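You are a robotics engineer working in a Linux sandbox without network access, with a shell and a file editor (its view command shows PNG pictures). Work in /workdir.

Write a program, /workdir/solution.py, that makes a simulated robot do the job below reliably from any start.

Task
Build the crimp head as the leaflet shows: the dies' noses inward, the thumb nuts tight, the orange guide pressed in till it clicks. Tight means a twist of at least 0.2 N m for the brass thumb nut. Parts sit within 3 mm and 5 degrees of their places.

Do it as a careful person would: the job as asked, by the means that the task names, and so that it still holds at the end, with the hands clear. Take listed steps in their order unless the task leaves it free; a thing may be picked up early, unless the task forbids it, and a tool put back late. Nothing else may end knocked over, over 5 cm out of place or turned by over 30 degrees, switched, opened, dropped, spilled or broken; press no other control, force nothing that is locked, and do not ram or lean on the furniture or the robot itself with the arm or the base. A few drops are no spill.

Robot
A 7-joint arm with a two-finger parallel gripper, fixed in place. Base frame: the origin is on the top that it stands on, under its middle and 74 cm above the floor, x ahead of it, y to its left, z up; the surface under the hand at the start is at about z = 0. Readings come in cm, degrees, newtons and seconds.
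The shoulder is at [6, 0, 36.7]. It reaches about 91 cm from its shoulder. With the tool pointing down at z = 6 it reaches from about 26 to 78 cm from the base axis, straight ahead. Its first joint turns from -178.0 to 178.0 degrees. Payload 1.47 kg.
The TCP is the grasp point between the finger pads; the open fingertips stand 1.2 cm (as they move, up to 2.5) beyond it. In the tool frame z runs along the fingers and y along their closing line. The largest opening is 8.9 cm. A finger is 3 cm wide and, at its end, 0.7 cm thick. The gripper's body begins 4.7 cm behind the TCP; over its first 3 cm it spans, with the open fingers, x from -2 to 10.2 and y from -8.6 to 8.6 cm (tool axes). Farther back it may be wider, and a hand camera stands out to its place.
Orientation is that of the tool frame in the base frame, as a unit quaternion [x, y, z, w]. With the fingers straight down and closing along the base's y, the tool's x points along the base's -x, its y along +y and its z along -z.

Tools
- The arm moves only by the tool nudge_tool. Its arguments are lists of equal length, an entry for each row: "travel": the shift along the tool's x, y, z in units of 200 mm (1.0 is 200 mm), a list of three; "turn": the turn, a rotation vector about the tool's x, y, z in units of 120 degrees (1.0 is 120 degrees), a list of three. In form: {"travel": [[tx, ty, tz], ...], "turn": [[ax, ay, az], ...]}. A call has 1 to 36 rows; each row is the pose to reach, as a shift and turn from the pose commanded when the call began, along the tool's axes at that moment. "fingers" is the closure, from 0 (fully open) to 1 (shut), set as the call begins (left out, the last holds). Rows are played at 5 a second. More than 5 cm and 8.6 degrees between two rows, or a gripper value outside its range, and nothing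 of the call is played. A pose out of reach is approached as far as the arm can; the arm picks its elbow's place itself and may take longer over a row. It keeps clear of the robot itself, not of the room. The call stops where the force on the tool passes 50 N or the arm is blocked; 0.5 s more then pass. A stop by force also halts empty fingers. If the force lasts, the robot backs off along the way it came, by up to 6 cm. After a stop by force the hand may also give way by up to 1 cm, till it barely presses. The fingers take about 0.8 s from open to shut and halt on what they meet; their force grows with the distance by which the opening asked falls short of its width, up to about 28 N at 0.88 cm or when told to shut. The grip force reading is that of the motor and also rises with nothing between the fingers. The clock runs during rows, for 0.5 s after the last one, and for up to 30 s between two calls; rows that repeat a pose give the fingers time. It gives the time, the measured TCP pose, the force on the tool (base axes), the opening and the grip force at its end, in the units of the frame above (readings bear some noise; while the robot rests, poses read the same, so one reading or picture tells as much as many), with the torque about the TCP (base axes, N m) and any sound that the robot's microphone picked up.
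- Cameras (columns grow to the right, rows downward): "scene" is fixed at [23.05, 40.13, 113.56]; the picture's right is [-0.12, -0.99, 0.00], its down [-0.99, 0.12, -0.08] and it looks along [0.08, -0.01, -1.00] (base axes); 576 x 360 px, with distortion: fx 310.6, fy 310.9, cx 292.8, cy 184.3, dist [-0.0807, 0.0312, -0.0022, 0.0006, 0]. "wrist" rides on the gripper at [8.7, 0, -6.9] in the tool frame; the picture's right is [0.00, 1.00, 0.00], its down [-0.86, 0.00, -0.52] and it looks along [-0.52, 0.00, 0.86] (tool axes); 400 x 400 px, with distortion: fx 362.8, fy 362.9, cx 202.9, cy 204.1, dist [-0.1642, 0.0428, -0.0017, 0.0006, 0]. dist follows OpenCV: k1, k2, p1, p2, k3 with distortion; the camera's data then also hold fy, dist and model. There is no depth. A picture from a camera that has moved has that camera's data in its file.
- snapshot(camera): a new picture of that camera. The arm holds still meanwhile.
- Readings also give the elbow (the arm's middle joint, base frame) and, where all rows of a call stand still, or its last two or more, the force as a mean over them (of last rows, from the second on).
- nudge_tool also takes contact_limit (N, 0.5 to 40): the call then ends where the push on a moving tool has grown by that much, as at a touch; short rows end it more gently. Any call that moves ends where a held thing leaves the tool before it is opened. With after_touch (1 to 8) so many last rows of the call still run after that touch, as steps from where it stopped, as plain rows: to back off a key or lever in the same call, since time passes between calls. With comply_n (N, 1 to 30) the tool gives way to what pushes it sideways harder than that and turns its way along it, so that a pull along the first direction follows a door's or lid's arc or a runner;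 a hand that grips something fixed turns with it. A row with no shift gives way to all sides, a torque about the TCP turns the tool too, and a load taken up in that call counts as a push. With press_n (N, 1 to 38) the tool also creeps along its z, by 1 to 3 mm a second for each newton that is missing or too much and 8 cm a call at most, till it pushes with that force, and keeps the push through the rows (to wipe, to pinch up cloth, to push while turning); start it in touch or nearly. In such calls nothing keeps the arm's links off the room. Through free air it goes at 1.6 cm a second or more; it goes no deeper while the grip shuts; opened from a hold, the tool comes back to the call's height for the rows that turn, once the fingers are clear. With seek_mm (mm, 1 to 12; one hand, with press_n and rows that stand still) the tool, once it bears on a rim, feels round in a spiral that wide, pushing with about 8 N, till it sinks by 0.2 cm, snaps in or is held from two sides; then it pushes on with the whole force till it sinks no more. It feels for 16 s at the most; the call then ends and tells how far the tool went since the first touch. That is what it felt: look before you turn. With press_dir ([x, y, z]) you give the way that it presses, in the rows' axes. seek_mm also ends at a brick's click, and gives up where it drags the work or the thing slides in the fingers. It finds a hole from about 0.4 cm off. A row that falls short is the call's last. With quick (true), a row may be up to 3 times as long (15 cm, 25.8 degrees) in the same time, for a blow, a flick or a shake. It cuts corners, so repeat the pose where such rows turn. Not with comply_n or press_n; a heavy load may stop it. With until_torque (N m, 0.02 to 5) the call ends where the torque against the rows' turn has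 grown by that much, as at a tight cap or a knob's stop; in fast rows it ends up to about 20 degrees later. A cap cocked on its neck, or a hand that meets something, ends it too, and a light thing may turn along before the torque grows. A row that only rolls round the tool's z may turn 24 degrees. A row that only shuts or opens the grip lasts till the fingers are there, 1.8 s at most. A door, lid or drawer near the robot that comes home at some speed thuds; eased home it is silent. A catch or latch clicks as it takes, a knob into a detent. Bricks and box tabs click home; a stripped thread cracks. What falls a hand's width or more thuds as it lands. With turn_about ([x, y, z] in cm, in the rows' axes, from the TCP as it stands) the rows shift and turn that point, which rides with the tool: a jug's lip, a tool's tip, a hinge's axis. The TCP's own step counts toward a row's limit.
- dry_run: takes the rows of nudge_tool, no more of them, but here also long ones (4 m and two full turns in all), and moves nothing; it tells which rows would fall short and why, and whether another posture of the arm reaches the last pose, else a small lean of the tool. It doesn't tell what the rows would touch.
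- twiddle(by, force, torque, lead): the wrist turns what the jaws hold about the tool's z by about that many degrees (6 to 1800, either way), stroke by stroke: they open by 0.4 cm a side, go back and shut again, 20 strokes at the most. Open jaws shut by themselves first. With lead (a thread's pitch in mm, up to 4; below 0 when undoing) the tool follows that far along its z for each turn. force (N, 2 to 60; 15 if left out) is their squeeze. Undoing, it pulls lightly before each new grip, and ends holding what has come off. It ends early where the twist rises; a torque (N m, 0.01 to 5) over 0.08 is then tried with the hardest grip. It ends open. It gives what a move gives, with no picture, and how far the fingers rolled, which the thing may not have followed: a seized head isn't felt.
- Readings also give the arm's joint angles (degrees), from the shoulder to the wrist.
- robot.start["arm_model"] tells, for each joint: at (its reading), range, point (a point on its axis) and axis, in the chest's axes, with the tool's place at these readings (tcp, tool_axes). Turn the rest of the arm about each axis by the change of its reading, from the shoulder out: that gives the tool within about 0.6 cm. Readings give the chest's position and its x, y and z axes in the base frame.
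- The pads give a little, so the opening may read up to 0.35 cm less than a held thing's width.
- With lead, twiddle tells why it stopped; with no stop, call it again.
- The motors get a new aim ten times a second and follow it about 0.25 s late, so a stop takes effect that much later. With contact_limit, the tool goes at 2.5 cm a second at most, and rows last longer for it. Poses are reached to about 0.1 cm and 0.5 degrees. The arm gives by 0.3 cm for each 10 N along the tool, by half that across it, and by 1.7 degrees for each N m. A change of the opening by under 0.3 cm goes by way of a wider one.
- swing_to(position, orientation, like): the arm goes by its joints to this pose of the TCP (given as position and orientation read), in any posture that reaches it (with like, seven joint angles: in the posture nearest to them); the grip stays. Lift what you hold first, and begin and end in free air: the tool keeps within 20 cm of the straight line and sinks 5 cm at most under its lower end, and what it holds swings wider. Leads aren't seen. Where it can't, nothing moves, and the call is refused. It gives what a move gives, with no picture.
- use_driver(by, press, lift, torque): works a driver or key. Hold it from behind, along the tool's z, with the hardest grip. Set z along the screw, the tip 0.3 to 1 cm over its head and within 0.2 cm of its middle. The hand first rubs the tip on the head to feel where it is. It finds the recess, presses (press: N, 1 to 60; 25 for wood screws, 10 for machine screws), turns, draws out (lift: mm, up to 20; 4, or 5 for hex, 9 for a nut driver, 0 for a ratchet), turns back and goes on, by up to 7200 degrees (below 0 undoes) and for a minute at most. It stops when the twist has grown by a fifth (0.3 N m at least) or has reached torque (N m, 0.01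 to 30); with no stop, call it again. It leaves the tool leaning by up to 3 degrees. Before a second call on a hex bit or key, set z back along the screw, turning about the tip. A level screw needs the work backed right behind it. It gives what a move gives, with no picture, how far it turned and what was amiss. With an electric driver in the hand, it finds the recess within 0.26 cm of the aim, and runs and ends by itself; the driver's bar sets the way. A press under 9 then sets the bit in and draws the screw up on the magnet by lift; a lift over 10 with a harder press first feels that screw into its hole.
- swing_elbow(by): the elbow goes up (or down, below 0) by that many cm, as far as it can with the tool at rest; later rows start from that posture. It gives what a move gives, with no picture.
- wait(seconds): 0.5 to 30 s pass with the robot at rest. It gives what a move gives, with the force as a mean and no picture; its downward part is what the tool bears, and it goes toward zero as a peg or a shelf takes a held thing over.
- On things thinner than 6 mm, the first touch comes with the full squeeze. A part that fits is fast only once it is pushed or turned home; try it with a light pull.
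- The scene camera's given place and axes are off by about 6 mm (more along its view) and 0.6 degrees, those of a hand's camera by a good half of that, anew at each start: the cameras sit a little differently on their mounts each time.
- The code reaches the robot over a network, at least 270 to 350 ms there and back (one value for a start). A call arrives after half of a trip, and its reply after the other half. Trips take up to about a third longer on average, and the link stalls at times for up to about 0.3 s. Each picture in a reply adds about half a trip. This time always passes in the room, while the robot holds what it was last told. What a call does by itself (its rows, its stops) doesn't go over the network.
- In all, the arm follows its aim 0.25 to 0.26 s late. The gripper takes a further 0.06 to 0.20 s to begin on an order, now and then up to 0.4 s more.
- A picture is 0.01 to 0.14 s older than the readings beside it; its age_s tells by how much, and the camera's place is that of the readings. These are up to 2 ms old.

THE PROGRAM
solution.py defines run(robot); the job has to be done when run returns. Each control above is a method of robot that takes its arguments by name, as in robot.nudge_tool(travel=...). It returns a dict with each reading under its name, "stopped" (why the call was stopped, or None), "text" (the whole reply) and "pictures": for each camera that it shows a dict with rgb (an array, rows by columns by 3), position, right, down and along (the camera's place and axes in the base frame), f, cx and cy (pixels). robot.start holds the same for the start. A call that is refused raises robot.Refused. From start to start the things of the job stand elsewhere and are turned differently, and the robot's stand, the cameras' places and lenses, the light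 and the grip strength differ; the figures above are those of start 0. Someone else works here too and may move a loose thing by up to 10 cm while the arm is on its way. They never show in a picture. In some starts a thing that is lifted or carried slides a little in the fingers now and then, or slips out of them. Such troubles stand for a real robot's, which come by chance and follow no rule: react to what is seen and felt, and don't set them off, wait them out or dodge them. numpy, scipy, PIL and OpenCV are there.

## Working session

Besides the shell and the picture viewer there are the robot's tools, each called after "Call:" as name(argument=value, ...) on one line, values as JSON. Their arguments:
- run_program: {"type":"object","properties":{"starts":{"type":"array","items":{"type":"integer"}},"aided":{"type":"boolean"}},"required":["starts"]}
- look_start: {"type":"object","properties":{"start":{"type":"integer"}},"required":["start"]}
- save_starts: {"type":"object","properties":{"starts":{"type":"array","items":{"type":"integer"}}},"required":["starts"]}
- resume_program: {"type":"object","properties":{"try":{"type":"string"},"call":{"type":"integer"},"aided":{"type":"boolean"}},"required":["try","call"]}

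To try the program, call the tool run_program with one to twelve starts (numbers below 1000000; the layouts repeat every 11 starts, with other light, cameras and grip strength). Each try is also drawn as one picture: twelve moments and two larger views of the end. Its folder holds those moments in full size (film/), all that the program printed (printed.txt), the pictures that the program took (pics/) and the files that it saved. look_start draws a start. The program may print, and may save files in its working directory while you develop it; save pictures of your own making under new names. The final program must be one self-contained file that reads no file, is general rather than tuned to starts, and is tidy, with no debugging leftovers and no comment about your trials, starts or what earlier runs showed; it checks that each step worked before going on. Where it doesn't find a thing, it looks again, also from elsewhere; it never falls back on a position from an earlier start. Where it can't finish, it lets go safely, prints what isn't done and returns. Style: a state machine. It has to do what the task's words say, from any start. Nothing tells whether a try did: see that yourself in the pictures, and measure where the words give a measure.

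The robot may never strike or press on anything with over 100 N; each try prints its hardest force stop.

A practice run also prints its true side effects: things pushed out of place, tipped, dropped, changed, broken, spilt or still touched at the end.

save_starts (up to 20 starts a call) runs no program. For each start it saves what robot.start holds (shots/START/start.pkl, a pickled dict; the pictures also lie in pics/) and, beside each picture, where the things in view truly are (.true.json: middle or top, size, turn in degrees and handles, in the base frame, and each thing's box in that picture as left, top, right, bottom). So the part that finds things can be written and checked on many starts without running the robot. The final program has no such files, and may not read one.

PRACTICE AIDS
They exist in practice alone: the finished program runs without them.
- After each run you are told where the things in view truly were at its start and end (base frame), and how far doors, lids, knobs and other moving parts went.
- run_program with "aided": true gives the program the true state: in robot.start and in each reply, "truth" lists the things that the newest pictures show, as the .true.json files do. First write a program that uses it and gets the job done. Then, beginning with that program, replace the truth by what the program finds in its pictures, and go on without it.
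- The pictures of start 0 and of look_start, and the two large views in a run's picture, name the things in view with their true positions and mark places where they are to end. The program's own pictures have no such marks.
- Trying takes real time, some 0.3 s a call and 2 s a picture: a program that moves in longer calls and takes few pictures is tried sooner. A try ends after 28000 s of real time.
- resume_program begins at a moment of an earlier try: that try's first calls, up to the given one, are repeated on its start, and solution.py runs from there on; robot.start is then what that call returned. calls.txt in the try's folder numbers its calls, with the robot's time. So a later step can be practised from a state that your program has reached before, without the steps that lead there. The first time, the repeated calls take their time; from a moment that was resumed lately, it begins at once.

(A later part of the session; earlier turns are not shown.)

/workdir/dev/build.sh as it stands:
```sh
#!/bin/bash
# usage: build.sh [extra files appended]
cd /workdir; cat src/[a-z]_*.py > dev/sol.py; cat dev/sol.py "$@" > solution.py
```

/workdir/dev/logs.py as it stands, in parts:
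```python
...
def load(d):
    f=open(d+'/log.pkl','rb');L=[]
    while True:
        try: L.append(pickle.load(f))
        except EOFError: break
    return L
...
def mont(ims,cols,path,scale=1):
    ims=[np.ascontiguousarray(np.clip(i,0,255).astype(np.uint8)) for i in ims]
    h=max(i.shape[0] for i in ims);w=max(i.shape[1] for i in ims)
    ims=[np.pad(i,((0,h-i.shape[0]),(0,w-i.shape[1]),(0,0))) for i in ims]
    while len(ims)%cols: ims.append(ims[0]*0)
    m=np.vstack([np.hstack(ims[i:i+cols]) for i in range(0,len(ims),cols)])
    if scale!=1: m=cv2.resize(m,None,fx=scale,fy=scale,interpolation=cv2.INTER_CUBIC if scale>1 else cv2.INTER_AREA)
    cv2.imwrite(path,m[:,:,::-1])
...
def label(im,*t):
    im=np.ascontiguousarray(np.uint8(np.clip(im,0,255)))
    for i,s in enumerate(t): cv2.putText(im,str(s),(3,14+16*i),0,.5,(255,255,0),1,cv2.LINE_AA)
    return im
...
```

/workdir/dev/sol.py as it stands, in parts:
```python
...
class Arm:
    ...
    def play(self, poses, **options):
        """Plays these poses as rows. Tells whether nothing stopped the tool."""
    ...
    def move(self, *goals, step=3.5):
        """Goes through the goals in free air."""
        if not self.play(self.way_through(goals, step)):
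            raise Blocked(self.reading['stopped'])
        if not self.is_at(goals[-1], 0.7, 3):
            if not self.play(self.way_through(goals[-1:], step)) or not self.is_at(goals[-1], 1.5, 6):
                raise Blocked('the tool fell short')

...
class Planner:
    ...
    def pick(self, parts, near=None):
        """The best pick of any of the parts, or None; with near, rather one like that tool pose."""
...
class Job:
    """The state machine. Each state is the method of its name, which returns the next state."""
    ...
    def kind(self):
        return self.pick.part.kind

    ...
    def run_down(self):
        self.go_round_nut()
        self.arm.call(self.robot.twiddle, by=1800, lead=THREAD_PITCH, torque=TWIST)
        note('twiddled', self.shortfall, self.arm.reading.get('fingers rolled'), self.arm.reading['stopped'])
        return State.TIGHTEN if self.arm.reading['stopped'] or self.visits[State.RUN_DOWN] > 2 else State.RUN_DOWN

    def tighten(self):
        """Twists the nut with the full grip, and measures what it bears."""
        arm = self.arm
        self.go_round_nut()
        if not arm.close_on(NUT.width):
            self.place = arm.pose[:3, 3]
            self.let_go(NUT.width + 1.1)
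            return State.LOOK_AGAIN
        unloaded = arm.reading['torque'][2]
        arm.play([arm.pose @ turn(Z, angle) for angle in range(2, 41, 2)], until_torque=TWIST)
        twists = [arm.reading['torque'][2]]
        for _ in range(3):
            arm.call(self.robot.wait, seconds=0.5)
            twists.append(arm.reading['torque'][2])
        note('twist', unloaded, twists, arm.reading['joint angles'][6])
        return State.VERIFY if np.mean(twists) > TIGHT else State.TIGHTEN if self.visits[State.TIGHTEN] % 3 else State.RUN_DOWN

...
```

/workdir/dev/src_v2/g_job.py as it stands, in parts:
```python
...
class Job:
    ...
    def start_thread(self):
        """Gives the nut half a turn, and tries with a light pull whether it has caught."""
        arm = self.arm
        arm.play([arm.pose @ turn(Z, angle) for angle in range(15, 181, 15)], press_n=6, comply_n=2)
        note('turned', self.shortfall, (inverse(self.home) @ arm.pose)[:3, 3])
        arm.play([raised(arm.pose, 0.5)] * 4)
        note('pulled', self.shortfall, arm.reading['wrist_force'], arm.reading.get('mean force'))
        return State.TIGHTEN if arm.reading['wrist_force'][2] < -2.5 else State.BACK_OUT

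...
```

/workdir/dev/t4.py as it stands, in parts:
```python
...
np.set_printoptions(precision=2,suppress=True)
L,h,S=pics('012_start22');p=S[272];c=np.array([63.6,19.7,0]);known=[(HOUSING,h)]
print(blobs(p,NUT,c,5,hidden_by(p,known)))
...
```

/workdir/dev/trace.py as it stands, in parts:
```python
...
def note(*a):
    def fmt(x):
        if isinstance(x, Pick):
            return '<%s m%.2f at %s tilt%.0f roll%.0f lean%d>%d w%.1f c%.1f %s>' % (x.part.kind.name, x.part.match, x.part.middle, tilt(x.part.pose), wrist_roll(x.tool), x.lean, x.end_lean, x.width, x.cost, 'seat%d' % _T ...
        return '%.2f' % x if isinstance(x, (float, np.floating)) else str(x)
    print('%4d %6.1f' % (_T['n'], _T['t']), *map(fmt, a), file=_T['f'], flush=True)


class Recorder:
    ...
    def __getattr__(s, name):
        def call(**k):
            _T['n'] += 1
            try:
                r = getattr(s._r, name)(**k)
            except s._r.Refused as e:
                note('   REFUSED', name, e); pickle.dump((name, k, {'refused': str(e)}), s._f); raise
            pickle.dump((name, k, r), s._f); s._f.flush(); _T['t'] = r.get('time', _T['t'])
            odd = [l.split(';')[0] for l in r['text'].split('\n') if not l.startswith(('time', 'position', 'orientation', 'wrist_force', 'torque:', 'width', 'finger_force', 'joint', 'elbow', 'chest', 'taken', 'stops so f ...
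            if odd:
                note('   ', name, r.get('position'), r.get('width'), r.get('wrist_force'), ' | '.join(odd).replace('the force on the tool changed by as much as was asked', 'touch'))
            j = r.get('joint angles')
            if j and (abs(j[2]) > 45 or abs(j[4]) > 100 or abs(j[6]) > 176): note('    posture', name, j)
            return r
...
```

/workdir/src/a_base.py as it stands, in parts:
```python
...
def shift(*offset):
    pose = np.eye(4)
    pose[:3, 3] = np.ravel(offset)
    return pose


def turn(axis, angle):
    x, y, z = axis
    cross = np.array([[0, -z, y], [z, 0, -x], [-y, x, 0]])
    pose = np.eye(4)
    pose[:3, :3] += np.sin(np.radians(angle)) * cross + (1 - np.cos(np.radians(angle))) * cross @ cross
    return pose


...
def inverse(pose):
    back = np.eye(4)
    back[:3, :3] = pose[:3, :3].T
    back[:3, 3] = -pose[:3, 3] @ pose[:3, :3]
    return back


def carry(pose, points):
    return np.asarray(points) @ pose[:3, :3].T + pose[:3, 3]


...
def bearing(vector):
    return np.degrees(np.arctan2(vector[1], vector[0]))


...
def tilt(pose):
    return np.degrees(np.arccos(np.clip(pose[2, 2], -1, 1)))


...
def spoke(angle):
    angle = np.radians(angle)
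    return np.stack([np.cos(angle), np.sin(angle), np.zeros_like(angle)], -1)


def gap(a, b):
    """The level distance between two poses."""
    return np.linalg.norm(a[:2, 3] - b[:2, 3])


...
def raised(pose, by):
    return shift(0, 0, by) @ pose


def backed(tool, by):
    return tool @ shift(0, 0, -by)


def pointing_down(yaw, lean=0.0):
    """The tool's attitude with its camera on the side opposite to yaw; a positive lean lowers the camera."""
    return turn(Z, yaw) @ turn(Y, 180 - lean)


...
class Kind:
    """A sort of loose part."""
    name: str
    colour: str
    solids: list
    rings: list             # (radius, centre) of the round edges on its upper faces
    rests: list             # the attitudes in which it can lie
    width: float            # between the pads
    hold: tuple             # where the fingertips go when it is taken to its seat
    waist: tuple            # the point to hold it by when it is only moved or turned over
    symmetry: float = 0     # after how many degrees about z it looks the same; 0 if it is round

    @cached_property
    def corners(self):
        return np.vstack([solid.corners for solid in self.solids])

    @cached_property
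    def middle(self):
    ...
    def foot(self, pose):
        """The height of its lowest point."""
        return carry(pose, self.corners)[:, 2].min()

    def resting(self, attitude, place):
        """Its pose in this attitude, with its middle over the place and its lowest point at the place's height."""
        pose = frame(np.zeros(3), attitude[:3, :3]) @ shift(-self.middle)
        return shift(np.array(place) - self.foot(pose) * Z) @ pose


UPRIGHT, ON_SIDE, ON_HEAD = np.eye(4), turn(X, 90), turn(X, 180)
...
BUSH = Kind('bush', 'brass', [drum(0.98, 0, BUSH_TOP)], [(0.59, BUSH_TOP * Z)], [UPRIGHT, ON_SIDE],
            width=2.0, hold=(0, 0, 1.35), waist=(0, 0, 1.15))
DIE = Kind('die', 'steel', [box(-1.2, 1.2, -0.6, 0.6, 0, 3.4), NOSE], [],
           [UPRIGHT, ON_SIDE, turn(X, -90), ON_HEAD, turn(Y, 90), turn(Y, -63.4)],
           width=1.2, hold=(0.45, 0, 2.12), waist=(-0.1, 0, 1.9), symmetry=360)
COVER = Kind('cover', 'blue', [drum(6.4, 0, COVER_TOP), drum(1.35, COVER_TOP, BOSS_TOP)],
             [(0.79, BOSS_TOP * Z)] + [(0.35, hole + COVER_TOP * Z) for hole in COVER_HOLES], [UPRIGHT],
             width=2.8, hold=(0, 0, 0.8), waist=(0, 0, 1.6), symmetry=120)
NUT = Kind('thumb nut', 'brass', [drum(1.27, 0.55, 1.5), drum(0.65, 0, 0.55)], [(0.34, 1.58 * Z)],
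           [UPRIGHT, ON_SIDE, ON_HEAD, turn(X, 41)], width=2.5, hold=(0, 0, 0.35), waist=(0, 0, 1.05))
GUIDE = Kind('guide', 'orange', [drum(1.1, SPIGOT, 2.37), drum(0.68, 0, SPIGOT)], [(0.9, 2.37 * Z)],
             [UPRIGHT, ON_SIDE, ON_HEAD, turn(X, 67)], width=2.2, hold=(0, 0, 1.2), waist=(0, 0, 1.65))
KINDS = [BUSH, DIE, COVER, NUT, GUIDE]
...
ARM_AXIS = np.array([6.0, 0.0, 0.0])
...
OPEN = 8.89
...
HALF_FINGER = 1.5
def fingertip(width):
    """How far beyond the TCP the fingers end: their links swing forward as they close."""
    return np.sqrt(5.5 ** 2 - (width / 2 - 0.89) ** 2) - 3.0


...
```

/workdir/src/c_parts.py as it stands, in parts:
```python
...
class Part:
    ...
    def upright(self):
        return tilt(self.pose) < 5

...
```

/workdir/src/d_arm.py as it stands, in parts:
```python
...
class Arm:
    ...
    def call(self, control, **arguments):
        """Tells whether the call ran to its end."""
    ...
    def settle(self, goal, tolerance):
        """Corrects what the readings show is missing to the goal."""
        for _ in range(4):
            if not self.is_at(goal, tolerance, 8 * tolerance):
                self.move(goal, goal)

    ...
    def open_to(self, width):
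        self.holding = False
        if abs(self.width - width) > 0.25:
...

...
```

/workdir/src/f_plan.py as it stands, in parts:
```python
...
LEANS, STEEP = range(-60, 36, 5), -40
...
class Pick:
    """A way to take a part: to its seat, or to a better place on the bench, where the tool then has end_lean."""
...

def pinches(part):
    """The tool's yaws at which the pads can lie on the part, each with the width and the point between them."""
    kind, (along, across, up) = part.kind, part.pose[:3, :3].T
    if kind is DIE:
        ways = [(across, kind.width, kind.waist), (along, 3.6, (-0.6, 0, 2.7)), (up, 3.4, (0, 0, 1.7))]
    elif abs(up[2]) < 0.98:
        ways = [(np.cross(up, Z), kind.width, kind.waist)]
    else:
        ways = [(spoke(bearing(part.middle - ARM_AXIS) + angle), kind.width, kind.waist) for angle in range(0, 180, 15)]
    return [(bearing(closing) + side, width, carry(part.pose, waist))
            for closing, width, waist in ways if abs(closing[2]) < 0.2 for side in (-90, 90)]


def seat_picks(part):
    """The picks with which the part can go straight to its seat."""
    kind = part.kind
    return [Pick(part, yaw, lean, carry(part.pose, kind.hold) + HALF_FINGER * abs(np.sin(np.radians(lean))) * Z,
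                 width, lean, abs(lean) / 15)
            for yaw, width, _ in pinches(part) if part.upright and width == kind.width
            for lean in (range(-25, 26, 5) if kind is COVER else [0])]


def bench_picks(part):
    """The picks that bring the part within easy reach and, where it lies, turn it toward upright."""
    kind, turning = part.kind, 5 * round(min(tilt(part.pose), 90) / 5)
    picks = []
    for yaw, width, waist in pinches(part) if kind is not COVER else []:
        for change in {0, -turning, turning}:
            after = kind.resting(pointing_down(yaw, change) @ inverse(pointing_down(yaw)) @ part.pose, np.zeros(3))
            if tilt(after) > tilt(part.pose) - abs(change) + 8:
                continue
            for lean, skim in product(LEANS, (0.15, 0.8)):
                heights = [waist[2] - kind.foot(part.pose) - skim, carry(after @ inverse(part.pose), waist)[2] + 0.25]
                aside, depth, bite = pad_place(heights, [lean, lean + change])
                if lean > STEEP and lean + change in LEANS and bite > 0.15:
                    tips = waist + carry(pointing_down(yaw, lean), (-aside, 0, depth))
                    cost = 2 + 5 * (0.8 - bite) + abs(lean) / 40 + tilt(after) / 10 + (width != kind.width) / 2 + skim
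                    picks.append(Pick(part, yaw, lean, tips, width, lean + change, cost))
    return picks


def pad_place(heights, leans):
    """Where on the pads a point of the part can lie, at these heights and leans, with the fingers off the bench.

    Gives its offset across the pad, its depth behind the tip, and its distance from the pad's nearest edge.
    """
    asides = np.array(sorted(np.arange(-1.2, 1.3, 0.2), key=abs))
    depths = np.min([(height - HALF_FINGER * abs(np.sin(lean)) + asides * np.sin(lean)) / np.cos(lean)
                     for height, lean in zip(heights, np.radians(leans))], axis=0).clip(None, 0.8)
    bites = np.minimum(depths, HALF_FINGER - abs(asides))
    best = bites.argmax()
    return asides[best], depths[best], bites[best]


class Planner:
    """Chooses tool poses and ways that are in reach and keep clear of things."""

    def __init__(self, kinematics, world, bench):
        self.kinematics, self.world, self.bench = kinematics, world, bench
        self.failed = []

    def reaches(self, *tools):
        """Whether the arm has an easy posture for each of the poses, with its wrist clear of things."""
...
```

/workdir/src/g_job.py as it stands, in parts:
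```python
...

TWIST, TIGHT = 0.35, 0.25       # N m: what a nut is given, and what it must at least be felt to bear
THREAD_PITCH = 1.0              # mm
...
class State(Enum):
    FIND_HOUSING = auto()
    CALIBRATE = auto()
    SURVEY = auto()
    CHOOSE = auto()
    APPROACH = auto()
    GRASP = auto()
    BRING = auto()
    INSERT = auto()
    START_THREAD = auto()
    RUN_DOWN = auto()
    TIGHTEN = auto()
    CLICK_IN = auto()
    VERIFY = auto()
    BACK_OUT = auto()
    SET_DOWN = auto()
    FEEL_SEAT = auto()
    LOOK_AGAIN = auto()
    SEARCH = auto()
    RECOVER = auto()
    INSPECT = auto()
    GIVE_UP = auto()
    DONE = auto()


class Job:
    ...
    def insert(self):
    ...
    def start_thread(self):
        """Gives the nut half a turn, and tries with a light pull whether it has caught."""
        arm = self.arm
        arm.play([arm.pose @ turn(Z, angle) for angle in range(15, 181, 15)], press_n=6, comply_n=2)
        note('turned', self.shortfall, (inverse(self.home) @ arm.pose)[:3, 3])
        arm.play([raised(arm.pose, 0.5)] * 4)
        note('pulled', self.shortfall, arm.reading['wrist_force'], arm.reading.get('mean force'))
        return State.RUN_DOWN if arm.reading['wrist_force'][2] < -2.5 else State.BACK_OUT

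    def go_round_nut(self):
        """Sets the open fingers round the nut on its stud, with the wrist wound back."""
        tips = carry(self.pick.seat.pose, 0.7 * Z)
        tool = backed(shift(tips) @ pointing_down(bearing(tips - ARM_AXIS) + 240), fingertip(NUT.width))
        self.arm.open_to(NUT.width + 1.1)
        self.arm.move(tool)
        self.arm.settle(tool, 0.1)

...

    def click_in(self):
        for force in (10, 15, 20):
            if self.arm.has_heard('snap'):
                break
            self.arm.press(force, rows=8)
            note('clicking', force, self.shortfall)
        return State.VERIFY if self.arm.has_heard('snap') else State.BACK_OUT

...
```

```bash
cd /workdir/dev; python - <<'E'
from logs import *
L=load('../runs/014_start103');last=None
for i,(n,k,r) in enumerate(L):
    for t in r.get('truth',[]):
        if t['name']=='leaflet' and t['centre']!=last: last=t['centre'];print(i,n,last,t['yaw'],r.get('position'))
E
cat > spill.py <<'E'


# ---- development harness: lets parts go on the way, to practise picking them up
import random
SPILL = dict(p=0.4, near=13, far=99)
_bring = Job.bring


def _spilling(self):
    if not hasattr(self, 'rng'):
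        self.rng = random.Random(int(abs(self.housing[0, 3]) * 1e4)); self.spilt = set()
    seat = self.pick.seat
    key = (self.kind.name, sum(s.filled for s in self.world.seats))
    if key not in self.spilt and self.kind is not COVER:
        self.spilt.add(key)
        if self.rng.random() < SPILL['p']:
            home = self.planner.home(seat, self.grip)
            route = self.planner.route(self.kind, self.grip, self.arm.pose, raised(home, seat.rim + 0.8))
            ok = [i for i, t in enumerate(route[:-2]) if SPILL['near'] < gap(t, self.housing) < SPILL['far']]
            if ok:
                i = self.rng.choice(ok)
                note('SPILL', self.kind.name, i, len(route), route[i][:3, 3], gap(route[i], self.housing))
                self.arm.move(*route[:i + 1])
                self.arm.holding = False
                self.arm.play([self.arm.pose @ turn(Z, 0)] + route[i + 1:i + 3], fingers=1 - (self.kind.width + 1.5) / OPEN)
                raise Dropped
    return _bring(self)


Job.bring = _spilling
E
cd ..; dev/build.sh dev/trace.py dev/spill.py; cat > dev/sum.sh <<'E'
#!/bin/bash
# usage: sum.sh RUN [starts]: odd events only
cd /workdir/runs; r=$1; shift
for d in $(if [ $# -gt 0 ]; then for s in "$@"; do echo ${r}_start$s; done; else ls -d ${r}_*; fi); do echo "== $d $(tail -n +1 $d/printed.txt | tr '\n' ' ' | cut -c1-200)"
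cut -c1-${W:-150} $d/notes.txt | grep -E "SPILL|TROUBLE|followed None|missed|tilt[1-9]|STATE (SEARCH|GIVE|BACK|FEEL)|REFUSED|Error|leant|out of reach|posture${X:+|$X}" | grep -v -E '^ +[0-9]+ +[0-9.]+ +posture twiddle' | uniq -f2 | head -${N:-14}; done
E
chmod +x dev/sum.sh
```

```text
0 start [32.5, -19.8, 13.3] -172.0 [45.13, 10.14, 27.28]
300 nudge_tool [32.5, -20.0, 13.3] -172.0 [66.66, -3.0, 2.93]
654 nudge_tool [32.3, -20.9, 13.3] -174.0 [67.25, -4.84, 2.77]
655 nudge_tool [32.3, -21.0, 13.3] -174.0 [67.22, -4.82, 2.59]
```

Call:
run_program(starts=[110,111,112,113], aided=true)

```text
start 110: the program ran to its end; ended at 1239 s after 622 calls; force stops 0; side effects: none; picture: runs/015_start110/film.png
truly, at the start (base frame, cm): brass nest bush middle [9.3, 46.9, 1.2], turned -53.0 degrees; crimp die middle [59.1, 43.0, 1.7], turned -167.0 degrees; crimp die middle [31.7, 42.3, 1.7], turned 179.0 degrees; crimp die middle [66.9, 39.5, 1.7], turned -27.0 degrees; crimp die middle [44.0, 41.6, 1.7], turned 104.0 degrees; crimp die middle [37.4, 39.6, 1.7], turned -161.0 degrees; crimp die middle [23.4, 16.9, 1.7], turned 21.0 degrees; blue head cover middle [10.1, 30.3, 1.1], turned 174.0 degrees; brass thumb nut middle [63.6, 19.7, 0.8], turned -109.0 degrees; brass thumb nut middle [22.1, 22.6, 0.8], turned -112.0 degrees; brass thumb nut middle [19.5, 42.7, 0.8], turned 85.0 degrees; orange sleeve guide middle [20.7, 34.2, 1.2], turned -44.0 degrees; leaflet middle [53.1, -9.7, 13.3], turned -163.0 degrees
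truly, at the end (base frame, cm): brass nest bush middle [13.1, 40.6, 1.0], turned -90.0 degrees; crimp die middle [59.1, 43.0, 1.7], turned -167.0 degrees; crimp die middle [31.7, 42.3, 1.7], turned 179.0 degrees; crimp die middle [66.9, 39.5, 1.7], turned -27.0 degrees; crimp die middle [44.0, 41.6, 1.7], turned 104.0 degrees; crimp die middle [37.4, 39.6, 1.7], turned -161.0 degrees; blue head cover middle [10.1, 30.3, 1.1], turned 174.0 degrees; brass thumb nut middle [63.6, 19.7, 0.8], turned -109.0 degrees; brass thumb nut middle [22.1, 22.6, 0.8], turned -112.0 degrees; brass thumb nut middle [19.5, 42.7, 0.8], turned 85.0 degrees; orange sleeve guide middle [20.7, 34.2, 1.2], turned -44.0 degrees
Not done: 1 x bush, 6 x die, 1 x cover, 3 x thumb nut, 1 x guide
calls 622 time 1238.7

start 111: the program ran to its end; ended at 1404 s after 431 calls; force stops 0; side effects: none; picture: runs/015_start111/film.png
truly, at the start (base frame, cm): brass nest bush middle [24.3, 14.9, 1.2], turned 161.0 degrees; crimp die middle [54.4, 19.6, 1.7], turned 115.0 degrees; crimp die middle [54.4, 11.1, 1.7], turned -175.0 degrees; crimp die middle [73.6, -14.5, 1.7], turned -143.0 degrees; crimp die middle [61.8, -14.8, 1.7], turned 60.0 degrees; crimp die middle [73.7, 10.3, 1.7], turned -63.0 degrees; crimp die middle [48.9, 18.4, 1.7], turned -11.0 degrees; blue head cover middle [24.3, -0.4, 1.1], turned 166.0 degrees; brass thumb nut middle [55.2, -6.6, 0.8], turned 125.0 degrees; brass thumb nut middle [51.7, -1.4, 0.8], turned -38.0 degrees; brass thumb nut middle [41.7, 15.1, 0.8], turned 97.0 degrees; orange sleeve guide middle [46.7, 10.6, 1.2], turned 37.0 degrees; leaflet middle [34.6, -24.6, 13.3], turned -177.0 degrees
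truly, at the end (base frame, cm): brass nest bush middle [40.0, 0.0, 3.4], turned 146.0 degrees; crimp die middle [37.6, 0.0, 3.9], turned -180.0 degrees; crimp die middle [38.8, -2.0, 3.9], turned -120.0 degrees; blue head cover middle [40.0, 0.0, 6.8], turned 179.0 degrees; brass thumb nut middle [55.2, -6.6, 0.8], turned 125.0 degrees; brass thumb nut middle [35.5, 2.6, 7.1], turned 4.0 degrees; brass thumb nut middle [41.7, 15.1, 0.8], turned 97.0 degrees; orange sleeve guide middle [46.7, 10.6, 1.2], turned 37.0 degrees; leaflet middle [34.6, -24.6, 13.3], turned -177.0 degrees
truly, parts that move: top tool cabinet drawer slides from 0 (shut) to 375 (open) mm: 0 at the start, 0 to 0 on the way, 0 at the end; second tool cabinet drawer slides from 0 (shut) to 375 (open) mm: 0 at the start, 0 to 0 on the way, 0 at the end
Not done: 3 x thumb nut, 1 x guide
calls 431 time 1403.6

start 112: the program ran to its end; ended at 1829 s after 713 calls; force stops 0; side effects: none; picture: runs/015_start112/film.png
truly, at the start (base frame, cm): brass nest bush middle [54.5, -4.4, 1.2], turned 55.0 degrees; crimp die middle [51.1, 17.5, 1.7], turned -94.0 degrees; crimp die middle [78.2, 13.5, 1.7], turned -114.0 degrees; crimp die middle [44.8, 17.0, 1.7], turned 4.0 degrees; crimp die middle [74.1, 19.4, 1.7], turned 57.0 degrees; crimp die middle [36.5, 17.4, 1.7], turned -129.0 degrees; crimp die middle [49.7, -5.7, 1.7], turned 6.0 degrees; blue head cover middle [20.2, 5.3, 1.1], turned -157.0 degrees; brass thumb nut middle [78.7, 24.6, 0.8], turned 89.0 degrees; brass thumb nut middle [43.8, -6.9, 0.8], turned 81.0 degrees; brass thumb nut middle [33.0, 25.0, 0.8], turned -135.0 degrees; orange sleeve guide middle [35.5, 0.7, 1.2], turned 161.0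 degrees
truly, at the end (base frame, cm): crimp die middle [43.6, 2.9, 3.9], turned -120.0 degrees; blue head cover middle [44.8, 5.0, 6.8], turned -180.0 degrees; brass thumb nut middle [78.7, 24.6, 0.8], turned 89.0 degrees; brass thumb nut middle [43.8, -6.9, 0.8], turned 81.0 degrees; brass thumb nut middle [49.4, 7.6, 7.1], turned -41.0 degrees; orange sleeve guide middle [35.5, 0.7, 1.2], turned 161.0 degrees; leaflet middle [40.2, -26.0, 13.3], turned -164.0 degrees
Not done: 3 x thumb nut, 1 x guide
calls 713 time 1829.1

start 113: the program ran to its end; ended at 1174 s after 499 calls; force stops 0; side effects: none; picture: runs/015_start113/film.png
truly, at the start (base frame, cm): brass nest bush middle [32.6, 49.2, 1.2], turned -79.0 degrees; crimp die middle [45.0, 59.1, 1.7], turned -13.0 degrees; crimp die middle [22.9, 41.4, 1.7], turned 2.0 degrees; crimp die middle [52.9, 58.0, 1.7], turned -121.0 degrees; crimp die middle [37.5, 39.3, 1.7], turned 69.0 degrees; crimp die middle [47.0, 64.2, 1.7], turned 65.0 degrees; crimp die middle [59.9, 34.2, 1.7], turned 94.0 degrees; blue head cover middle [23.5, 5.3, 1.1], turned -82.0 degrees; brass thumb nut middle [27.2, 44.4, 0.8], turned -21.0 degrees; brass thumb nut middle [52.3, 35.3, 0.8], turned -61.0 degrees; brass thumb nut middle [37.9, 51.2, 0.8], turned -3.0 degrees; orange sleeve guide middle [21.5, 22.1, 1.2], turned -29.0 degrees
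truly, at the end (base frame, cm): brass nest bush middle [28.4, 46.7, 1.0], turned -103.0 degrees; crimp die middle [45.0, 59.1, 1.7], turned -13.0 degrees; crimp die middle [22.9, 41.4, 1.7], turned 2.0 degrees; crimp die middle [52.9, 58.0, 1.7], turned -121.0 degrees; crimp die middle [37.5, 39.3, 1.7], turned 69.0 degrees; crimp die middle [47.0, 64.2, 1.7], turned 65.0 degrees; crimp die middle [59.9, 34.2, 1.7], turned 94.0 degrees; blue head cover middle [23.5, 5.3, 1.1], turned -82.0 degrees; brass thumb nut middle [27.2, 44.4, 0.8], turned -21.0 degrees; brass thumb nut middle [52.3, 35.3, 0.8], turned -61.0 degrees; brass thumb nut middle [37.9, 51.2, 0.8], turned -3.0 degrees; orange sleeve guide middle [21.5, 22.1, 1.2], turned -29.0 degrees; leaflet middle [65.0, 17.1, 13.3], turned -142.0 degrees
Not done: 1 x bush, 6 x die, 1 x cover, 3 x thumb nut, 1 x guide
calls 499 time 1174.0
```

```bash
cd /workdir; N=16 dev/sum.sh 015 110 113; grep -h 'twist\|twiddled' runs/015_start111/notes.txt | cut -c1-150| head -8;  grep -h 'twist\|twiddled' runs/015_start112/notes.txt | cut -c1-150| head -6
```

```text
== 015_start110 Not done: 1 x bush, 6 x die, 1 x cover, 3 x thumb nut, 1 x guide calls 622 time 1238.7 
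  35   62.3 SPILL bush 0 21 [ 9.26 46.98  8.25] 33.84
  37   66.0 TROUBLE Dropped()
  51   90.2 pick <bush m0.81 at [ 6.25 46.6   1.08] tilt90 roll83 lean5>5 w2.0 c15.5 bench>
  80  156.8 pick <bush m0.79 at [13.06 40.9   1.08] tilt90 roll79 lean0>0 w2.0 c11.6 bench>
 109  214.6 pick <bush m0.79 at [13.03 40.97  1.08] tilt90 roll80 lean0>0 w2.0 c11.6 bench>
 139  273.5 pick <bush m0.80 at [13.11 41.    1.08] tilt90 roll79 lean0>0 w2.0 c11.6 bench>
 171  334.5 pick <bush m0.80 at [13.04 40.94  1.08] tilt90 roll79 lean0>0 w2.0 c11.6 bench>
 200  393.6 pick <bush m0.80 at [13.   41.02  1.08] tilt90 roll79 lean0>0 w2.0 c11.6 bench>
 229  452.4 pick <bush m0.80 at [13.09 40.96  1.08] tilt90 roll79 lean0>0 w2.0 c11.6 bench>
 258  510.8 pick <bush m0.80 at [12.97 41.19  1.08] tilt90 roll80 lean0>0 w2.0 c11.7 bench>
 288  570.5 pick <bush m0.79 at [13.05 40.71  1.08] tilt90 roll79 lean0>0 w2.0 c11.6 bench>
 317  628.8 pick <bush m0.80 at [13.04 41.17  1.08] tilt90 roll78 lean0>0 w2.0 c11.7 bench>
 346  688.5 pick <bush m0.77 at [13.03 40.75  1.08] tilt90 roll80 lean0>0 w2.0 c11.6 bench>
 376  748.5 pick <bush m0.81 at [13.05 40.98  1.08] tilt90 roll79 lean0>0 w2.0 c11.6 bench>
 408  811.0 pick <bush m0.79 at [13.   41.2   1.08] tilt90 roll79 lean0>0 w2.0 c11.7 bench>
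 438  871.5 pick <bush m0.79 at [13.1  40.83  1.08] tilt90 roll79 lean0>0 w2.0 c11.6 bench>
== 015_start113 Not done: 1 x bush, 6 x die, 1 x cover, 3 x thumb nut, 1 x guide calls 499 time 1174.0 
  36   64.7 SPILL bush 1 13 [32.21 47.22  8.03] 19.22
  38   68.6 TROUBLE Dropped()
  52   91.4 pick <bush m0.85 at [33.47 45.81  0.99] tilt90 roll106 lean0>0 w2.0 c11.5 bench>
  80  154.7 pick <bush m0.80 at [32.81 47.    0.99] tilt90 roll21 lean0>0 w2.0 c11.2 bench>
 108  216.3 pick <bush m0.83 at [32.83 47.    0.99] tilt90 roll21 lean0>0 w2.0 c11.2 bench>
 136  277.0 pick <bush m0.83 at [32.91 46.95  0.99] tilt90 roll21 lean0>0 w2.0 c11.2 bench>
 164  341.1 pick <bush m0.85 at [32.83 46.96  0.99] tilt90 roll20 lean0>0 w2.0 c11.2 bench>
 192  402.4 pick <bush m0.82 at [32.91 47.04  0.99] tilt90 roll21 lean0>0 w2.0 c11.2 bench>
 220  465.3 pick <bush m0.83 at [32.88 46.98  0.99] tilt90 roll20 lean0>0 w2.0 c11.2 bench>
 248  526.3 pick <bush m0.84 at [32.9  46.95  0.99] tilt90 roll21 lean0>0 w2.0 c11.2 bench>
 279  591.6 pick <bush m0.82 at [32.9  47.06  0.99] tilt90 roll20 lean0>0 w2.0 c11.2 bench>
 309  656.8 pick <bush m0.81 at [32.86 46.98  0.99] tilt90 roll21 lean0>0 w2.0 c11.2 bench>
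 337  719.8 pick <bush m0.82 at [32.88 47.05  0.99] tilt90 roll21 lean0>0 w2.0 c11.2 bench>
 365  781.6 pick <bush m0.83 at [32.9  46.98  0.99] tilt90 roll20 lean0>0 w2.0 c11.2 bench>
 394  845.4 pick <bush m0.82 at [32.87 47.04  0.99] tilt90 roll21 lean0>0 w2.0 c11.2 bench>
 423  910.6 pick <bush m0.82 at [32.79 46.96  0.99] tilt90 roll21 lean0>0 w2.0 c11.2 bench>
 268  575.2 twiddled -0.10 1120.00 None
 270  653.1     twiddle [35.48, 2.6, 9.04] 3.95 [-0.1, -0.4, 0.2] stopped: the twist at the wrist rose to the torque asked for
 270  653.1 twiddled -0.31 955.00 the twist at the wrist rose to the torque asked for
 277  670.2 twist -0.06 [0.22, 0.21, 0.17, 0.07] -18.70
 284  685.9 twist -0.04 [0.26, 0.21, 0.15, 0.14] -19.70
 291  700.5 twist -0.06 [0.31, 0.16, 0.12, 0.19] -19.40
 294  779.2     twiddle [35.52, 2.52, 9.37] 3.85 [-0.3, -0.5, 0.2] stopped: the twist at the wrist rose to the torque asked for
 294  779.2 twiddled 0.02 672.00 the twist at the wrist rose to the torque asked for
 547 1145.5 twiddled 0.18 1160.00 None
 549 1223.4 twiddled 0.23 950.00 None
 552 1291.9     twiddle [49.44, 7.65, 9.39] 3.84 [0.3, -0.1, -0.4] stopped: the twist at the wrist rose to the torque asked for
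 552 1291.9 twiddled 0.30 564.00 the twist at the wrist rose to the torque asked for
 558 1309.6 twist 0.02 [0.2, 0.19, 0.04, 0.03] -19.00
 566 1325.8 twist 0.07 [0.18, 0.09, 0.16, 0.16] -19.90
```

```bash
cd /workdir/dev; python - <<'E'
from logs import *
for run,a,b in (('015_start111',268,431),('015_start112',547,713),('012_start11',237,316),('012_start22',261,358)):
    L=load('../runs/'+run);print(run);o=[]
    for i in range(a,min(b,len(L))):
        n,k,r=L[i]
        if n=='twiddle' or 'until_torque' in k:
            t=[(t['centre'][2],int(t['yaw'])) for t in r.get('truth',[]) if 'nut' in t['name'] and np.linalg.norm(np.subtract(t['centre'],r['position']))<4]
            o.append('%s%s:%s %s'%('T' if n=='twiddle' else 'own',int(r.get('fingers rolled',0)) or '',(r['stopped'] or '')[-9:],t[0] if t else ''))
    print(' | '.join(o[:22]))
    print(max(r.get('finger_force',0) for n,k,r in L))
E
```

```text
015_start111
T1120: (7.3, -171) | T955:asked for (7.1, 18) | own: (7.1, 17) | own: (7.1, 16) | own: (7.1, 15) | T672:asked for (7.1, 12) | own: (7.1, 12) | own: (7.1, 11) | own: (7.1, 11) | T944: (7.1, 9) | own: (7.1, 9) | own: (7.1, 8) | own: (7.1, 8) | T704: (7.1, 7) | own: (7.1, 7) | own: (7.1, 7) | own: (7.1, 7) | T827:asked for (7.1, 6) | own: (7.1, 6) | own: (7.1, 6) | own: (7.1, 6) | T279:asked for (7.1, 5)
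28.7
015_start112
T1160: (7.3, 98) | T950: (7.1, -26) | T564:asked for (7.1, -29) | own: (7.1, -30) | own: (7.1, -31) | own:sured one (7.1, -32) | T477:asked for (7.1, -34) | own:sured one (7.1, -34) | own:sured one (7.1, -34) | own:sured one (7.1, -34) | T296:asked for (7.1, -34) | own: (7.1, -35) | own:sured one (7.1, -35) | own:sured one (7.1, -35) | T331:asked for (7.1, -36) | own:sured one (7.1, -37) | own:sured one (7.1, -37) | own:sured one (7.1, -37) | T624: (7.1, -39) | own:sured one (7.1, -39) | own:sured one (7.1, -39) | own:sured one (7.1, -39)
28.9
012_start11
T1100: (7.3, 124) | T900: (7.1, -55) | T69: 0.29 N m (7.1, -55) | T650: (7.1, -66) | T507:asked for (7.1, -69) | T1100: (7.3, 90) | T866:asked for (7.1, -89) | T1100: (7.3, -48) | T900: (7.1, 132) | T366:asked for (7.1, 121)
28.6
012_start22
T1100: (7.3, 124) | T900: (7.1, -56) | T415: (7.1, -66) | T29:asked for (7.1, -66) | T1060: (7.4, -170) | T940: (7.1, -28) | T298: (7.1, -35) | T1:asked for (7.1, -35) | T1100: (7.3, -50) | T900: (7.1, 131) | T1:asked for (7.1, 118)
28.6
```

```bash
cd /workdir/dev; python - <<'E'
from logs import *
for run in ('015_start111','015_start112','014_start105','012_start11','012_start22'):
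    L=load('../runs/'+run);o=[]
    def yaw(r):
        t=[t['yaw'] for t in r.get('truth',[]) if 'nut' in t['name'] and np.linalg.norm(np.subtract(t['centre'],r['position']))<4]
        return t[0] if t else np.nan
    for i,(n,k,r) in enumerate(L):
        if k.get('press_n')==6:
            y0=yaw(L[i-1][2]);o.append('\n  half %.0f:'%((y0-yaw(r))%360))
        if n=='twiddle' and o and len(o[-1])<90: o[-1]+=' %.0f%s'%((y0-yaw(r))%360,'*' if 'asked' in (r['stopped'] or '') else '')
    print(run,*o)
L=load('../runs/013_start22');o=[]
for n,k,r in L[1:]:
    if 'torque' in r: o.append((int(yaw(r)),r['torque'][2],round(r['width'],1)))
print(o[:60])
E
```

```text
015_start111 
  half 181: 217 28* 34* 37 39 40* 41* 41
015_start112 
  half 179: 263 27 30* 35* 35* 37* 40 42 42*
014_start105 
  half 180: 238 27* 29 30 31 31* 
  half 178: 280
012_start11 
  half 180: 200 19 19 30 33* 
  half 181: 205 24* 
  half 180: 199 19 30*
012_start22 
  half 179: 199 19 29 29* 
  half 181: 165 23 30 30* 
  half 179: 196 15 28*
[(64, -0.02, 3.8), (64, 0.0, 3.8), (64, -0.03, 3.8), (64, 0.02, 2.6), (54, 0.01, 2.6), (44, -0.02, 2.6), (34, -0.03, 2.6), (24, 0.02, 2.6), (14, -0.02, 2.6), (3, 0.05, 2.6), (-7, 0.02, 2.6), (-11, 0.05, 2.6), (-15, 0.02, 2.6), (-19, 0.03, 2.6), (-23, 0.01, 2.6), (-27, 0.05, 2.6), (-31, 0.05, 2.6), (-36, 0.03, 2.6), (-40, 0.1, 2.6), (-44, 0.08, 2.6), (-47, 0.11, 2.6), (-50, 0.19, 2.6), (-53, 0.07, 2.6), (-53, 0.13, 2.6), (-54, 0.13, 2.6), (-54, 0.03, 2.6), (-54, -0.01, 2.5), (-54, 0.1, 2.5), (-57, 0.18, 2.5), (-59, 0.28, 2.5), (-61, 0.31, 2.5), (-62, 0.27, 2.5), (-62, 0.2, 2.5), (-62, 0.19, 2.5), (-62, 0.12, 2.5), (-62, 0.02, 3.4), (-62, -0.02, 3.4), (-62, 0.01, 3.4), (-62, -0.01, 3.4), (-62, 0.01, 3.4), (-62, -0.02, 3.4), (-62, -0.02, 3.8), (-62, -0.01, 3.4), (-62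, 0.01, 3.4), (-62, 0.02, 3.4), (-62, 0.0, 3.4), (-62, -0.01, 3.4), (-62, 0.0, 3.4), (-64, -0.01, 3.8), (-64, 0.0, 3.4), (-64, 0.02, 3.4), (-64, -0.02, 3.4), (-64, 0.03, 3.4), (-64, -0.01, 3.4), (-64, -0.02, 3.4), (-64, 0.0, 3.8), (-64, 0.03, 3.4), (-64, -0.02, 3.4), (-64, -0.04, 3.4), (-64, 0.0, 3.4)]
```

```bash
cd /workdir; cat > dev/ed.py <<'E'
def sub(path, old, new):
    path='/workdir/src/'+path
    s=open(path).read(); assert s.count(old)==1,(path,old,s.count(old)); open(path,'w').write(s.replace(old,new))
def between(path, a, b, new):
    path='/workdir/src/'+path
    s=open(path).read(); i=s.index(a); j=s.index(b,i) if b else len(s); open(path,'w').write(s[:i]+new+s[j:])
A,B,C,D,E,F,G='a_base.py','b_picture.py','c_parts.py','d_arm.py','e_bench.py','f_plan.py','g_job.py'
E
cd dev; python - <<'X'
from ed import *
sub(A,"    waist: tuple            # the point to hold it by when it is only moved or turned over","    waists: tuple           # the heights at which it can be held when it is only moved or turned over")
sub(A,"waist=(0, 0, 1.15)","waists=(1.15, 0.6, 1.7)")
sub(A,"waist=(-0.1, 0, 1.9)","waists=(1.8, 1.1, 2.5)")
sub(A,"waist=(0, 0, 1.6)","waists=(1.6,)")
sub(A,"waist=(0, 0, 1.05)","waists=(1.05, 0.8, 1.3)")
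sub(A,"waist=(0, 0, 1.65)","waists=(1.65, 1.3, 2.0)")
between(F,'def pinches','def seat_picks','''def pinches(part):
    """The tool's yaws at which the pads can lie on the part, each with the width and the points to hold it by."""
    kind, (along, across, up) = part.kind, part.pose[:3, :3].T
    waists = np.outer(kind.waists, Z)
    if kind is DIE:
        ways = [(across, kind.width, [*waists, (0.5, 0, 1.8), (-0.7, 0, 2.5)]), (along, 3.6, [(-0.6, 0, 2.7)]),
                (up, 3.4, [(0, 0, 1.7), (0.6, 0, 1.7), (-0.6, 0, 1.7)])]
    elif abs(up[2]) < 0.98:
        ways = [(np.cross(up, Z), kind.width, waists)]
    else:
        ways = [(spoke(bearing(part.middle - ARM_AXIS) + angle), kind.width, waists) for angle in range(0, 180, 15)]
    return [(bearing(closing) + side, width, carry(part.pose, points))
            for closing, width, points in ways if abs(closing[2]) < 0.2 for side in (-90, 90)]


''')
between(F,'def bench_picks','class Planner','''def bench_picks(part):
    """The picks that bring the part within easy reach and, where it lies, turn it toward upright."""
    kind, turning = part.kind, 5 * round(min(tilt(part.pose), 90) / 5)
    picks = []
    for (yaw, width, waists), change in product(pinches(part) if kind is not COVER else [], {0, -turning, turning}):
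        after = kind.resting(pointing_down(yaw, change) @ inverse(pointing_down(yaw)) @ part.pose, np.zeros(3))
        if tilt(after) > tilt(part.pose) - abs(change) + 8:
            continue
        before, later = waists[:, 2] - kind.foot(part.pose), carry(after @ inverse(part.pose), waists)[:, 2]
        for lean, skim in product(LEANS, (0.15, 0.8)):
            if lean > STEEP and lean + change in LEANS:
                index, aside, depth, bite = pad_place([before - skim, later + 0.25], [lean, lean + change])
                tips = waists[index] + carry(pointing_down(yaw, lean), (-aside, 0, depth))
                cost = 2 + 5 * (0.8 - bite) + abs(lean) / 40 + tilt(after) / 10 + (width != kind.width) / 2 + skim
                picks += [Pick(part, yaw, lean, tips, width, lean + change, cost)] * (bite > 0.15)
    return picks


def pad_place(heights, leans):
    """Which of some points of a part can lie best on the pads, at these heights and leans, with the fingers off the bench.

    Gives its index, its offset across the pad, its depth behind the tip, and its distance from the pad's nearest edge.
    """
    asides = np.arange(-1.2, 1.3, 0.1)
    depths = np.min([(height[:, None] - HALF_FINGER * abs(np.sin(lean)) + asides * np.sin(lean)) / np.cos(lean)
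                     for height, lean in zip(heights, np.radians(leans))], axis=0).clip(None, 0.8)
    bites = np.minimum(depths, HALF_FINGER - abs(asides))
    merits = bites - 0.01 * abs(asides) - 0.1 * (np.arange(len(bites)) > 0)[:, None]
    index, column = np.unravel_index(merits.argmax(), merits.shape)
    return index, asides[column], depths[index, column], float(bites[index, column])


''')
sub(G,'TWIST, TIGHT = 0.35, 0.25       # N m: what a nut is given, and what it must at least be felt to bear','TWIST, TIGHT = 0.35, 0.22       # N m: what a nut is given, and what it must then be felt to bear')
between(G,'    def go_round_nut','    def click_in','''    def twist_nut(self, **how):
        """Turns the nut on its stud, from a wrist wound back. Tells why that stopped, if it did."""
        tips = carry(self.pick.seat.pose, 0.7 * Z)
        tool = backed(shift(tips) @ pointing_down(bearing(tips - ARM_AXIS) + 240), fingertip(NUT.width))
        self.arm.open_to(NUT.width + 1.2)
        self.arm.move(tool)
        self.arm.settle(tool, 0.1)
        self.arm.call(self.robot.twiddle, **how)
        note('twiddled', self.shortfall, self.arm.reading.get('fingers rolled'), self.arm.reading['stopped'])
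        return self.arm.reading['stopped'] or ''

    def tighten(self):
        why = self.twist_nut(by=1800, lead=THREAD_PITCH, torque=TWIST)
        if 'nothing' in why:
            return State.RECOVER
        return State.CHECK_TWIST if 'torque asked for' in why or self.visits[State.TIGHTEN] > 4 else State.TIGHTEN

    def check_twist(self):
        return State.VERIFY if 'torque asked for' in self.twist_nut(by=90, torque=TIGHT) else State.TIGHTEN

''')
sub(G,'''    RUN_DOWN = auto()
    TIGHTEN = auto()
''','''    TIGHTEN = auto()
    CHECK_TWIST = auto()
''')
sub(G,'State.RUN_DOWN if arm','State.TIGHTEN if arm')
X
cd ..; dev/build.sh dev/trace.py dev/spill.py; cat > dev/t11.py <<'E'
import sys;sys.path.insert(0,'dev')
from t_plan import *
for k in KINDS:
    for rest in k.rests+([ON_HEAD] if k is BUSH else []):
        pose=k.resting(rest,np.array([45,0,0.]));o=[]
        while tilt(pose)>10 and len(o)<4:
            p=min(bench_picks(Part(k,pose)),key=lambda p:p.cost)
            o.append('t%.0f w%.1f lean%d>%d c%.1f grip%s'%(tilt(pose),p.width,p.lean,p.end_lean,p.cost,carry(p.grip,k.middle)-[0,0,fingertip(p.width)]))
            pose=k.resting(pointing_down(p.yaw,p.end_lean)@p.grip,np.array([45,0,0.]))
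        if o: print(k.name,*o,'-> t%.0f'%tilt(pose),sep=' | ')
E
python dev/t11.py; W=130 N=40 dev/sum.sh 015 112 111 | grep -v twiddle
```

```text
bush | t90 w2.0 lean30>-60 c5.0 grip[ 0.  -0.  -0.1] | -> t0
bush | t180 w2.0 lean30>-60 c13.0 grip[-0.2 -0.  -0.1] | t90 w2.0 lean30>-60 c5.0 grip[ 0.   0.  -0.1] | -> t0
die | t90 w3.6 lean30>-60 c5.9 grip[ 0.3 -0.   0.2] | -> t0
die | t90 w3.6 lean30>-60 c5.9 grip[0.3 0.  0.2] | -> t0
die | t180 w1.2 lean30>-60 c11.9 grip[-0.6 -0.  -0.6] | t90 w1.2 lean30>-60 c2.9 grip[ 0.2 -0.  -0.2] | -> t0
die | t90 w1.2 lean30>-60 c2.9 grip[-0.6  0.  -0.3] | -> t0
die | t63 w1.2 lean5>-60 c2.4 grip[ 0.2  0.  -0.2] | -> t2
thumb nut | t90 w2.5 lean30>-60 c4.8 grip[-0.5 -0.  -0.2] | -> t0
thumb nut | t180 w2.5 lean0>0 c21.4 grip[ 0.  -0.  -0.6] | t180 w2.5 lean0>0 c21.4 grip[ 0.  -0.  -0.6] | t180 w2.5 lean0>0 c21.4 grip[ 0.  -0.  -0.6] | t180 w2.5 lean0>0 c21.4 grip[ 0.  -0.  -0.6] | -> t180
thumb nut | t41 w2.5 lean0>-40 c2.2 grip[-0.7 -0.  -0.6] | -> t1
guide | t90 w2.2 lean30>-60 c3.7 grip[-0.  -0.  -0.2] | -> t0
guide | t180 w2.2 lean0>0 c20.1 grip[ 0.  -0.  -0.9] | t180 w2.2 lean0>0 c20.1 grip[ 0.  -0.  -0.9] | t180 w2.2 lean0>0 c20.1 grip[ 0.  -0.  -0.9] | t180 w2.2 lean0>0 c20.1 grip[ 0.  -0.  -0.9] | -> t180
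guide | t67 w2.2 lean5>-60 c2.5 grip[-0.4 -0.  -0.6] | -> t2
== 015_start112 Not done: 3 x thumb nut, 1 x guide calls 713 time 1829.1 
  61  104.0 TROUBLE Dropped()
 171  295.5 SPILL die 0 12 [54.01 19.12  8.8 ] 16.78
 173  298.9 TROUBLE Dropped()
 237  420.7 SPILL die 7 27 [58.79 -3.19  8.8 ] 16.28
 238  423.4 TROUBLE Dropped()
 252  445.5 STATE SEARCH
 288  540.6 pick <die m0.65 at [53.2  10.19  0.63] tilt90 roll10 lean-5>-5 w3.4 c14.1 bench>
 316  592.2 pick <die m0.77 at [53.03 19.17  0.63] tilt90 roll15 lean0>0 w3.6 c13.4 bench>
 326  628.1 TROUBLE Dropped()
 340  650.9 pick <die m0.77 at [57.21  1.87  0.63] tilt90 roll43 lean35>-55 w3.6 c8.0 bench>
 346  671.3 missed 4.91 [-0.   -0.21 -1.  ]
 360  693.1 pick <die m0.75 at [57.22  1.87  0.63] tilt90 roll43 lean35>-55 w3.6 c10.2 bench>
 366  715.1 missed 4.94 [ 0.05 -0.01 -0.88]
 380  737.3 pick <die m0.65 at [56.45  0.97  0.63] tilt90 roll-47 lean0>0 w3.4 c13.7 bench>
 409  801.1 pick <die m0.81 at [53.07 17.95  0.63] tilt90 roll14 lean0>0 w3.6 c13.4 bench>
 436  864.2 pick <die m0.80 at [66.92 -6.94  0.63] tilt90 roll-128 lean30>-60 w3.6 c7.0 bench>
 455  913.7     posture nudge_tool [99.1, 11.9, -50.2, 158.7, 51.9, -44.1, -5.3]
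 465  935.4     posture nudge_tool [-37.2, 15.2, 45.6, 146.6, -27.1, 25.1, -87.4]
 477  954.7     posture nudge_tool [-40.9, -22.2, 50.2, 138.8, 20.0, 57.2, -124.2]
 508 1005.1 SPILL thumb nut 12 30 [31.7   2.13  8.83] 13.42
 510 1011.1 TROUBLE Dropped()
 709 1823.2 STATE GIVE_UP
== 015_start111 Not done: 3 x thumb nut, 1 x guide calls 431 time 1403.6 
   1    1.1     posture nudge_tool [80.7, -49.6, -54.3, 130.5, -38.4, 85.2, -137.6]
  79  134.9 SPILL die 2 14 [ 58.96 -11.94   8.91] 22.31
  81  139.1 TROUBLE Dropped()
 427 1397.3 STATE GIVE_UP
```

```bash
cd /workdir/dev; sed -n '/^ 340 /,/^ 347 /p;/^ 380 /,/^ 396 /p' ../runs/015_start112/notes.txt | cut -c1-190 | grep -v STATE; cat > show.py <<'E'
import sys
from logs import *
run=sys.argv[1];L=load('/workdir/runs/'+run);ims=[]
for c in map(int,sys.argv[2:]):
    while 'wrist' not in L[c][2].get('pictures',{}): c+=1
    ims.append(label(255*(np.float32(L[c][2]['pictures']['wrist']['rgb'])/255)**.8,c))
mont(ims,4,'/workdir/view/a.png',.75)
E
python show.py 015_start112 244 248 252 292 345 365 409 413
```

```text
 340  650.9   seen (8.6s) die[57.2  1.9] t90 m0.77; gone []
 340  650.9 pick <die m0.77 at [57.21  1.87  0.63] tilt90 roll43 lean35>-55 w3.6 c8.0 bench>
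 345  667.3 followed [57.37  1.68  0.63]
 346  671.3     nudge_tool [58.9, 0.57, 3.84] 4.91 [-0.5, -1.1, 0.8] stopped in row 12: touch
 346  671.3 missed 4.91 [-0.   -0.21 -1.  ]
 380  737.3   seen (9.6s) thumb nut[44.4 -6.7] t90 m0.67; die[56.4  1. ] t90 m0.65; gone ['thumb nut']
 380  737.3 pick <die m0.65 at [56.45  0.97  0.63] tilt90 roll-47 lean0>0 w3.4 c13.7 bench>
 385  756.4 followed [56.52  0.96  0.63]
 390  764.1 grip 0.64 [-0.   -0.    0.03] 3.39
 390  764.1 park [53.07 18.4   2.64] 104.34 0.00
 392  771.5 slid 0.48 0.57 [-0.22  0.    0.24] 5.57
 394  776.7     nudge_tool [53.15, 18.4, 2.69] 3.39 [-0.9, -0.4, 0.3] stopped in row 8: touch
 394  776.7 down 0.05 89.99 [42.6, 42.2, -19.6, 116.5, 31.0, 26.3, 82.4]
```

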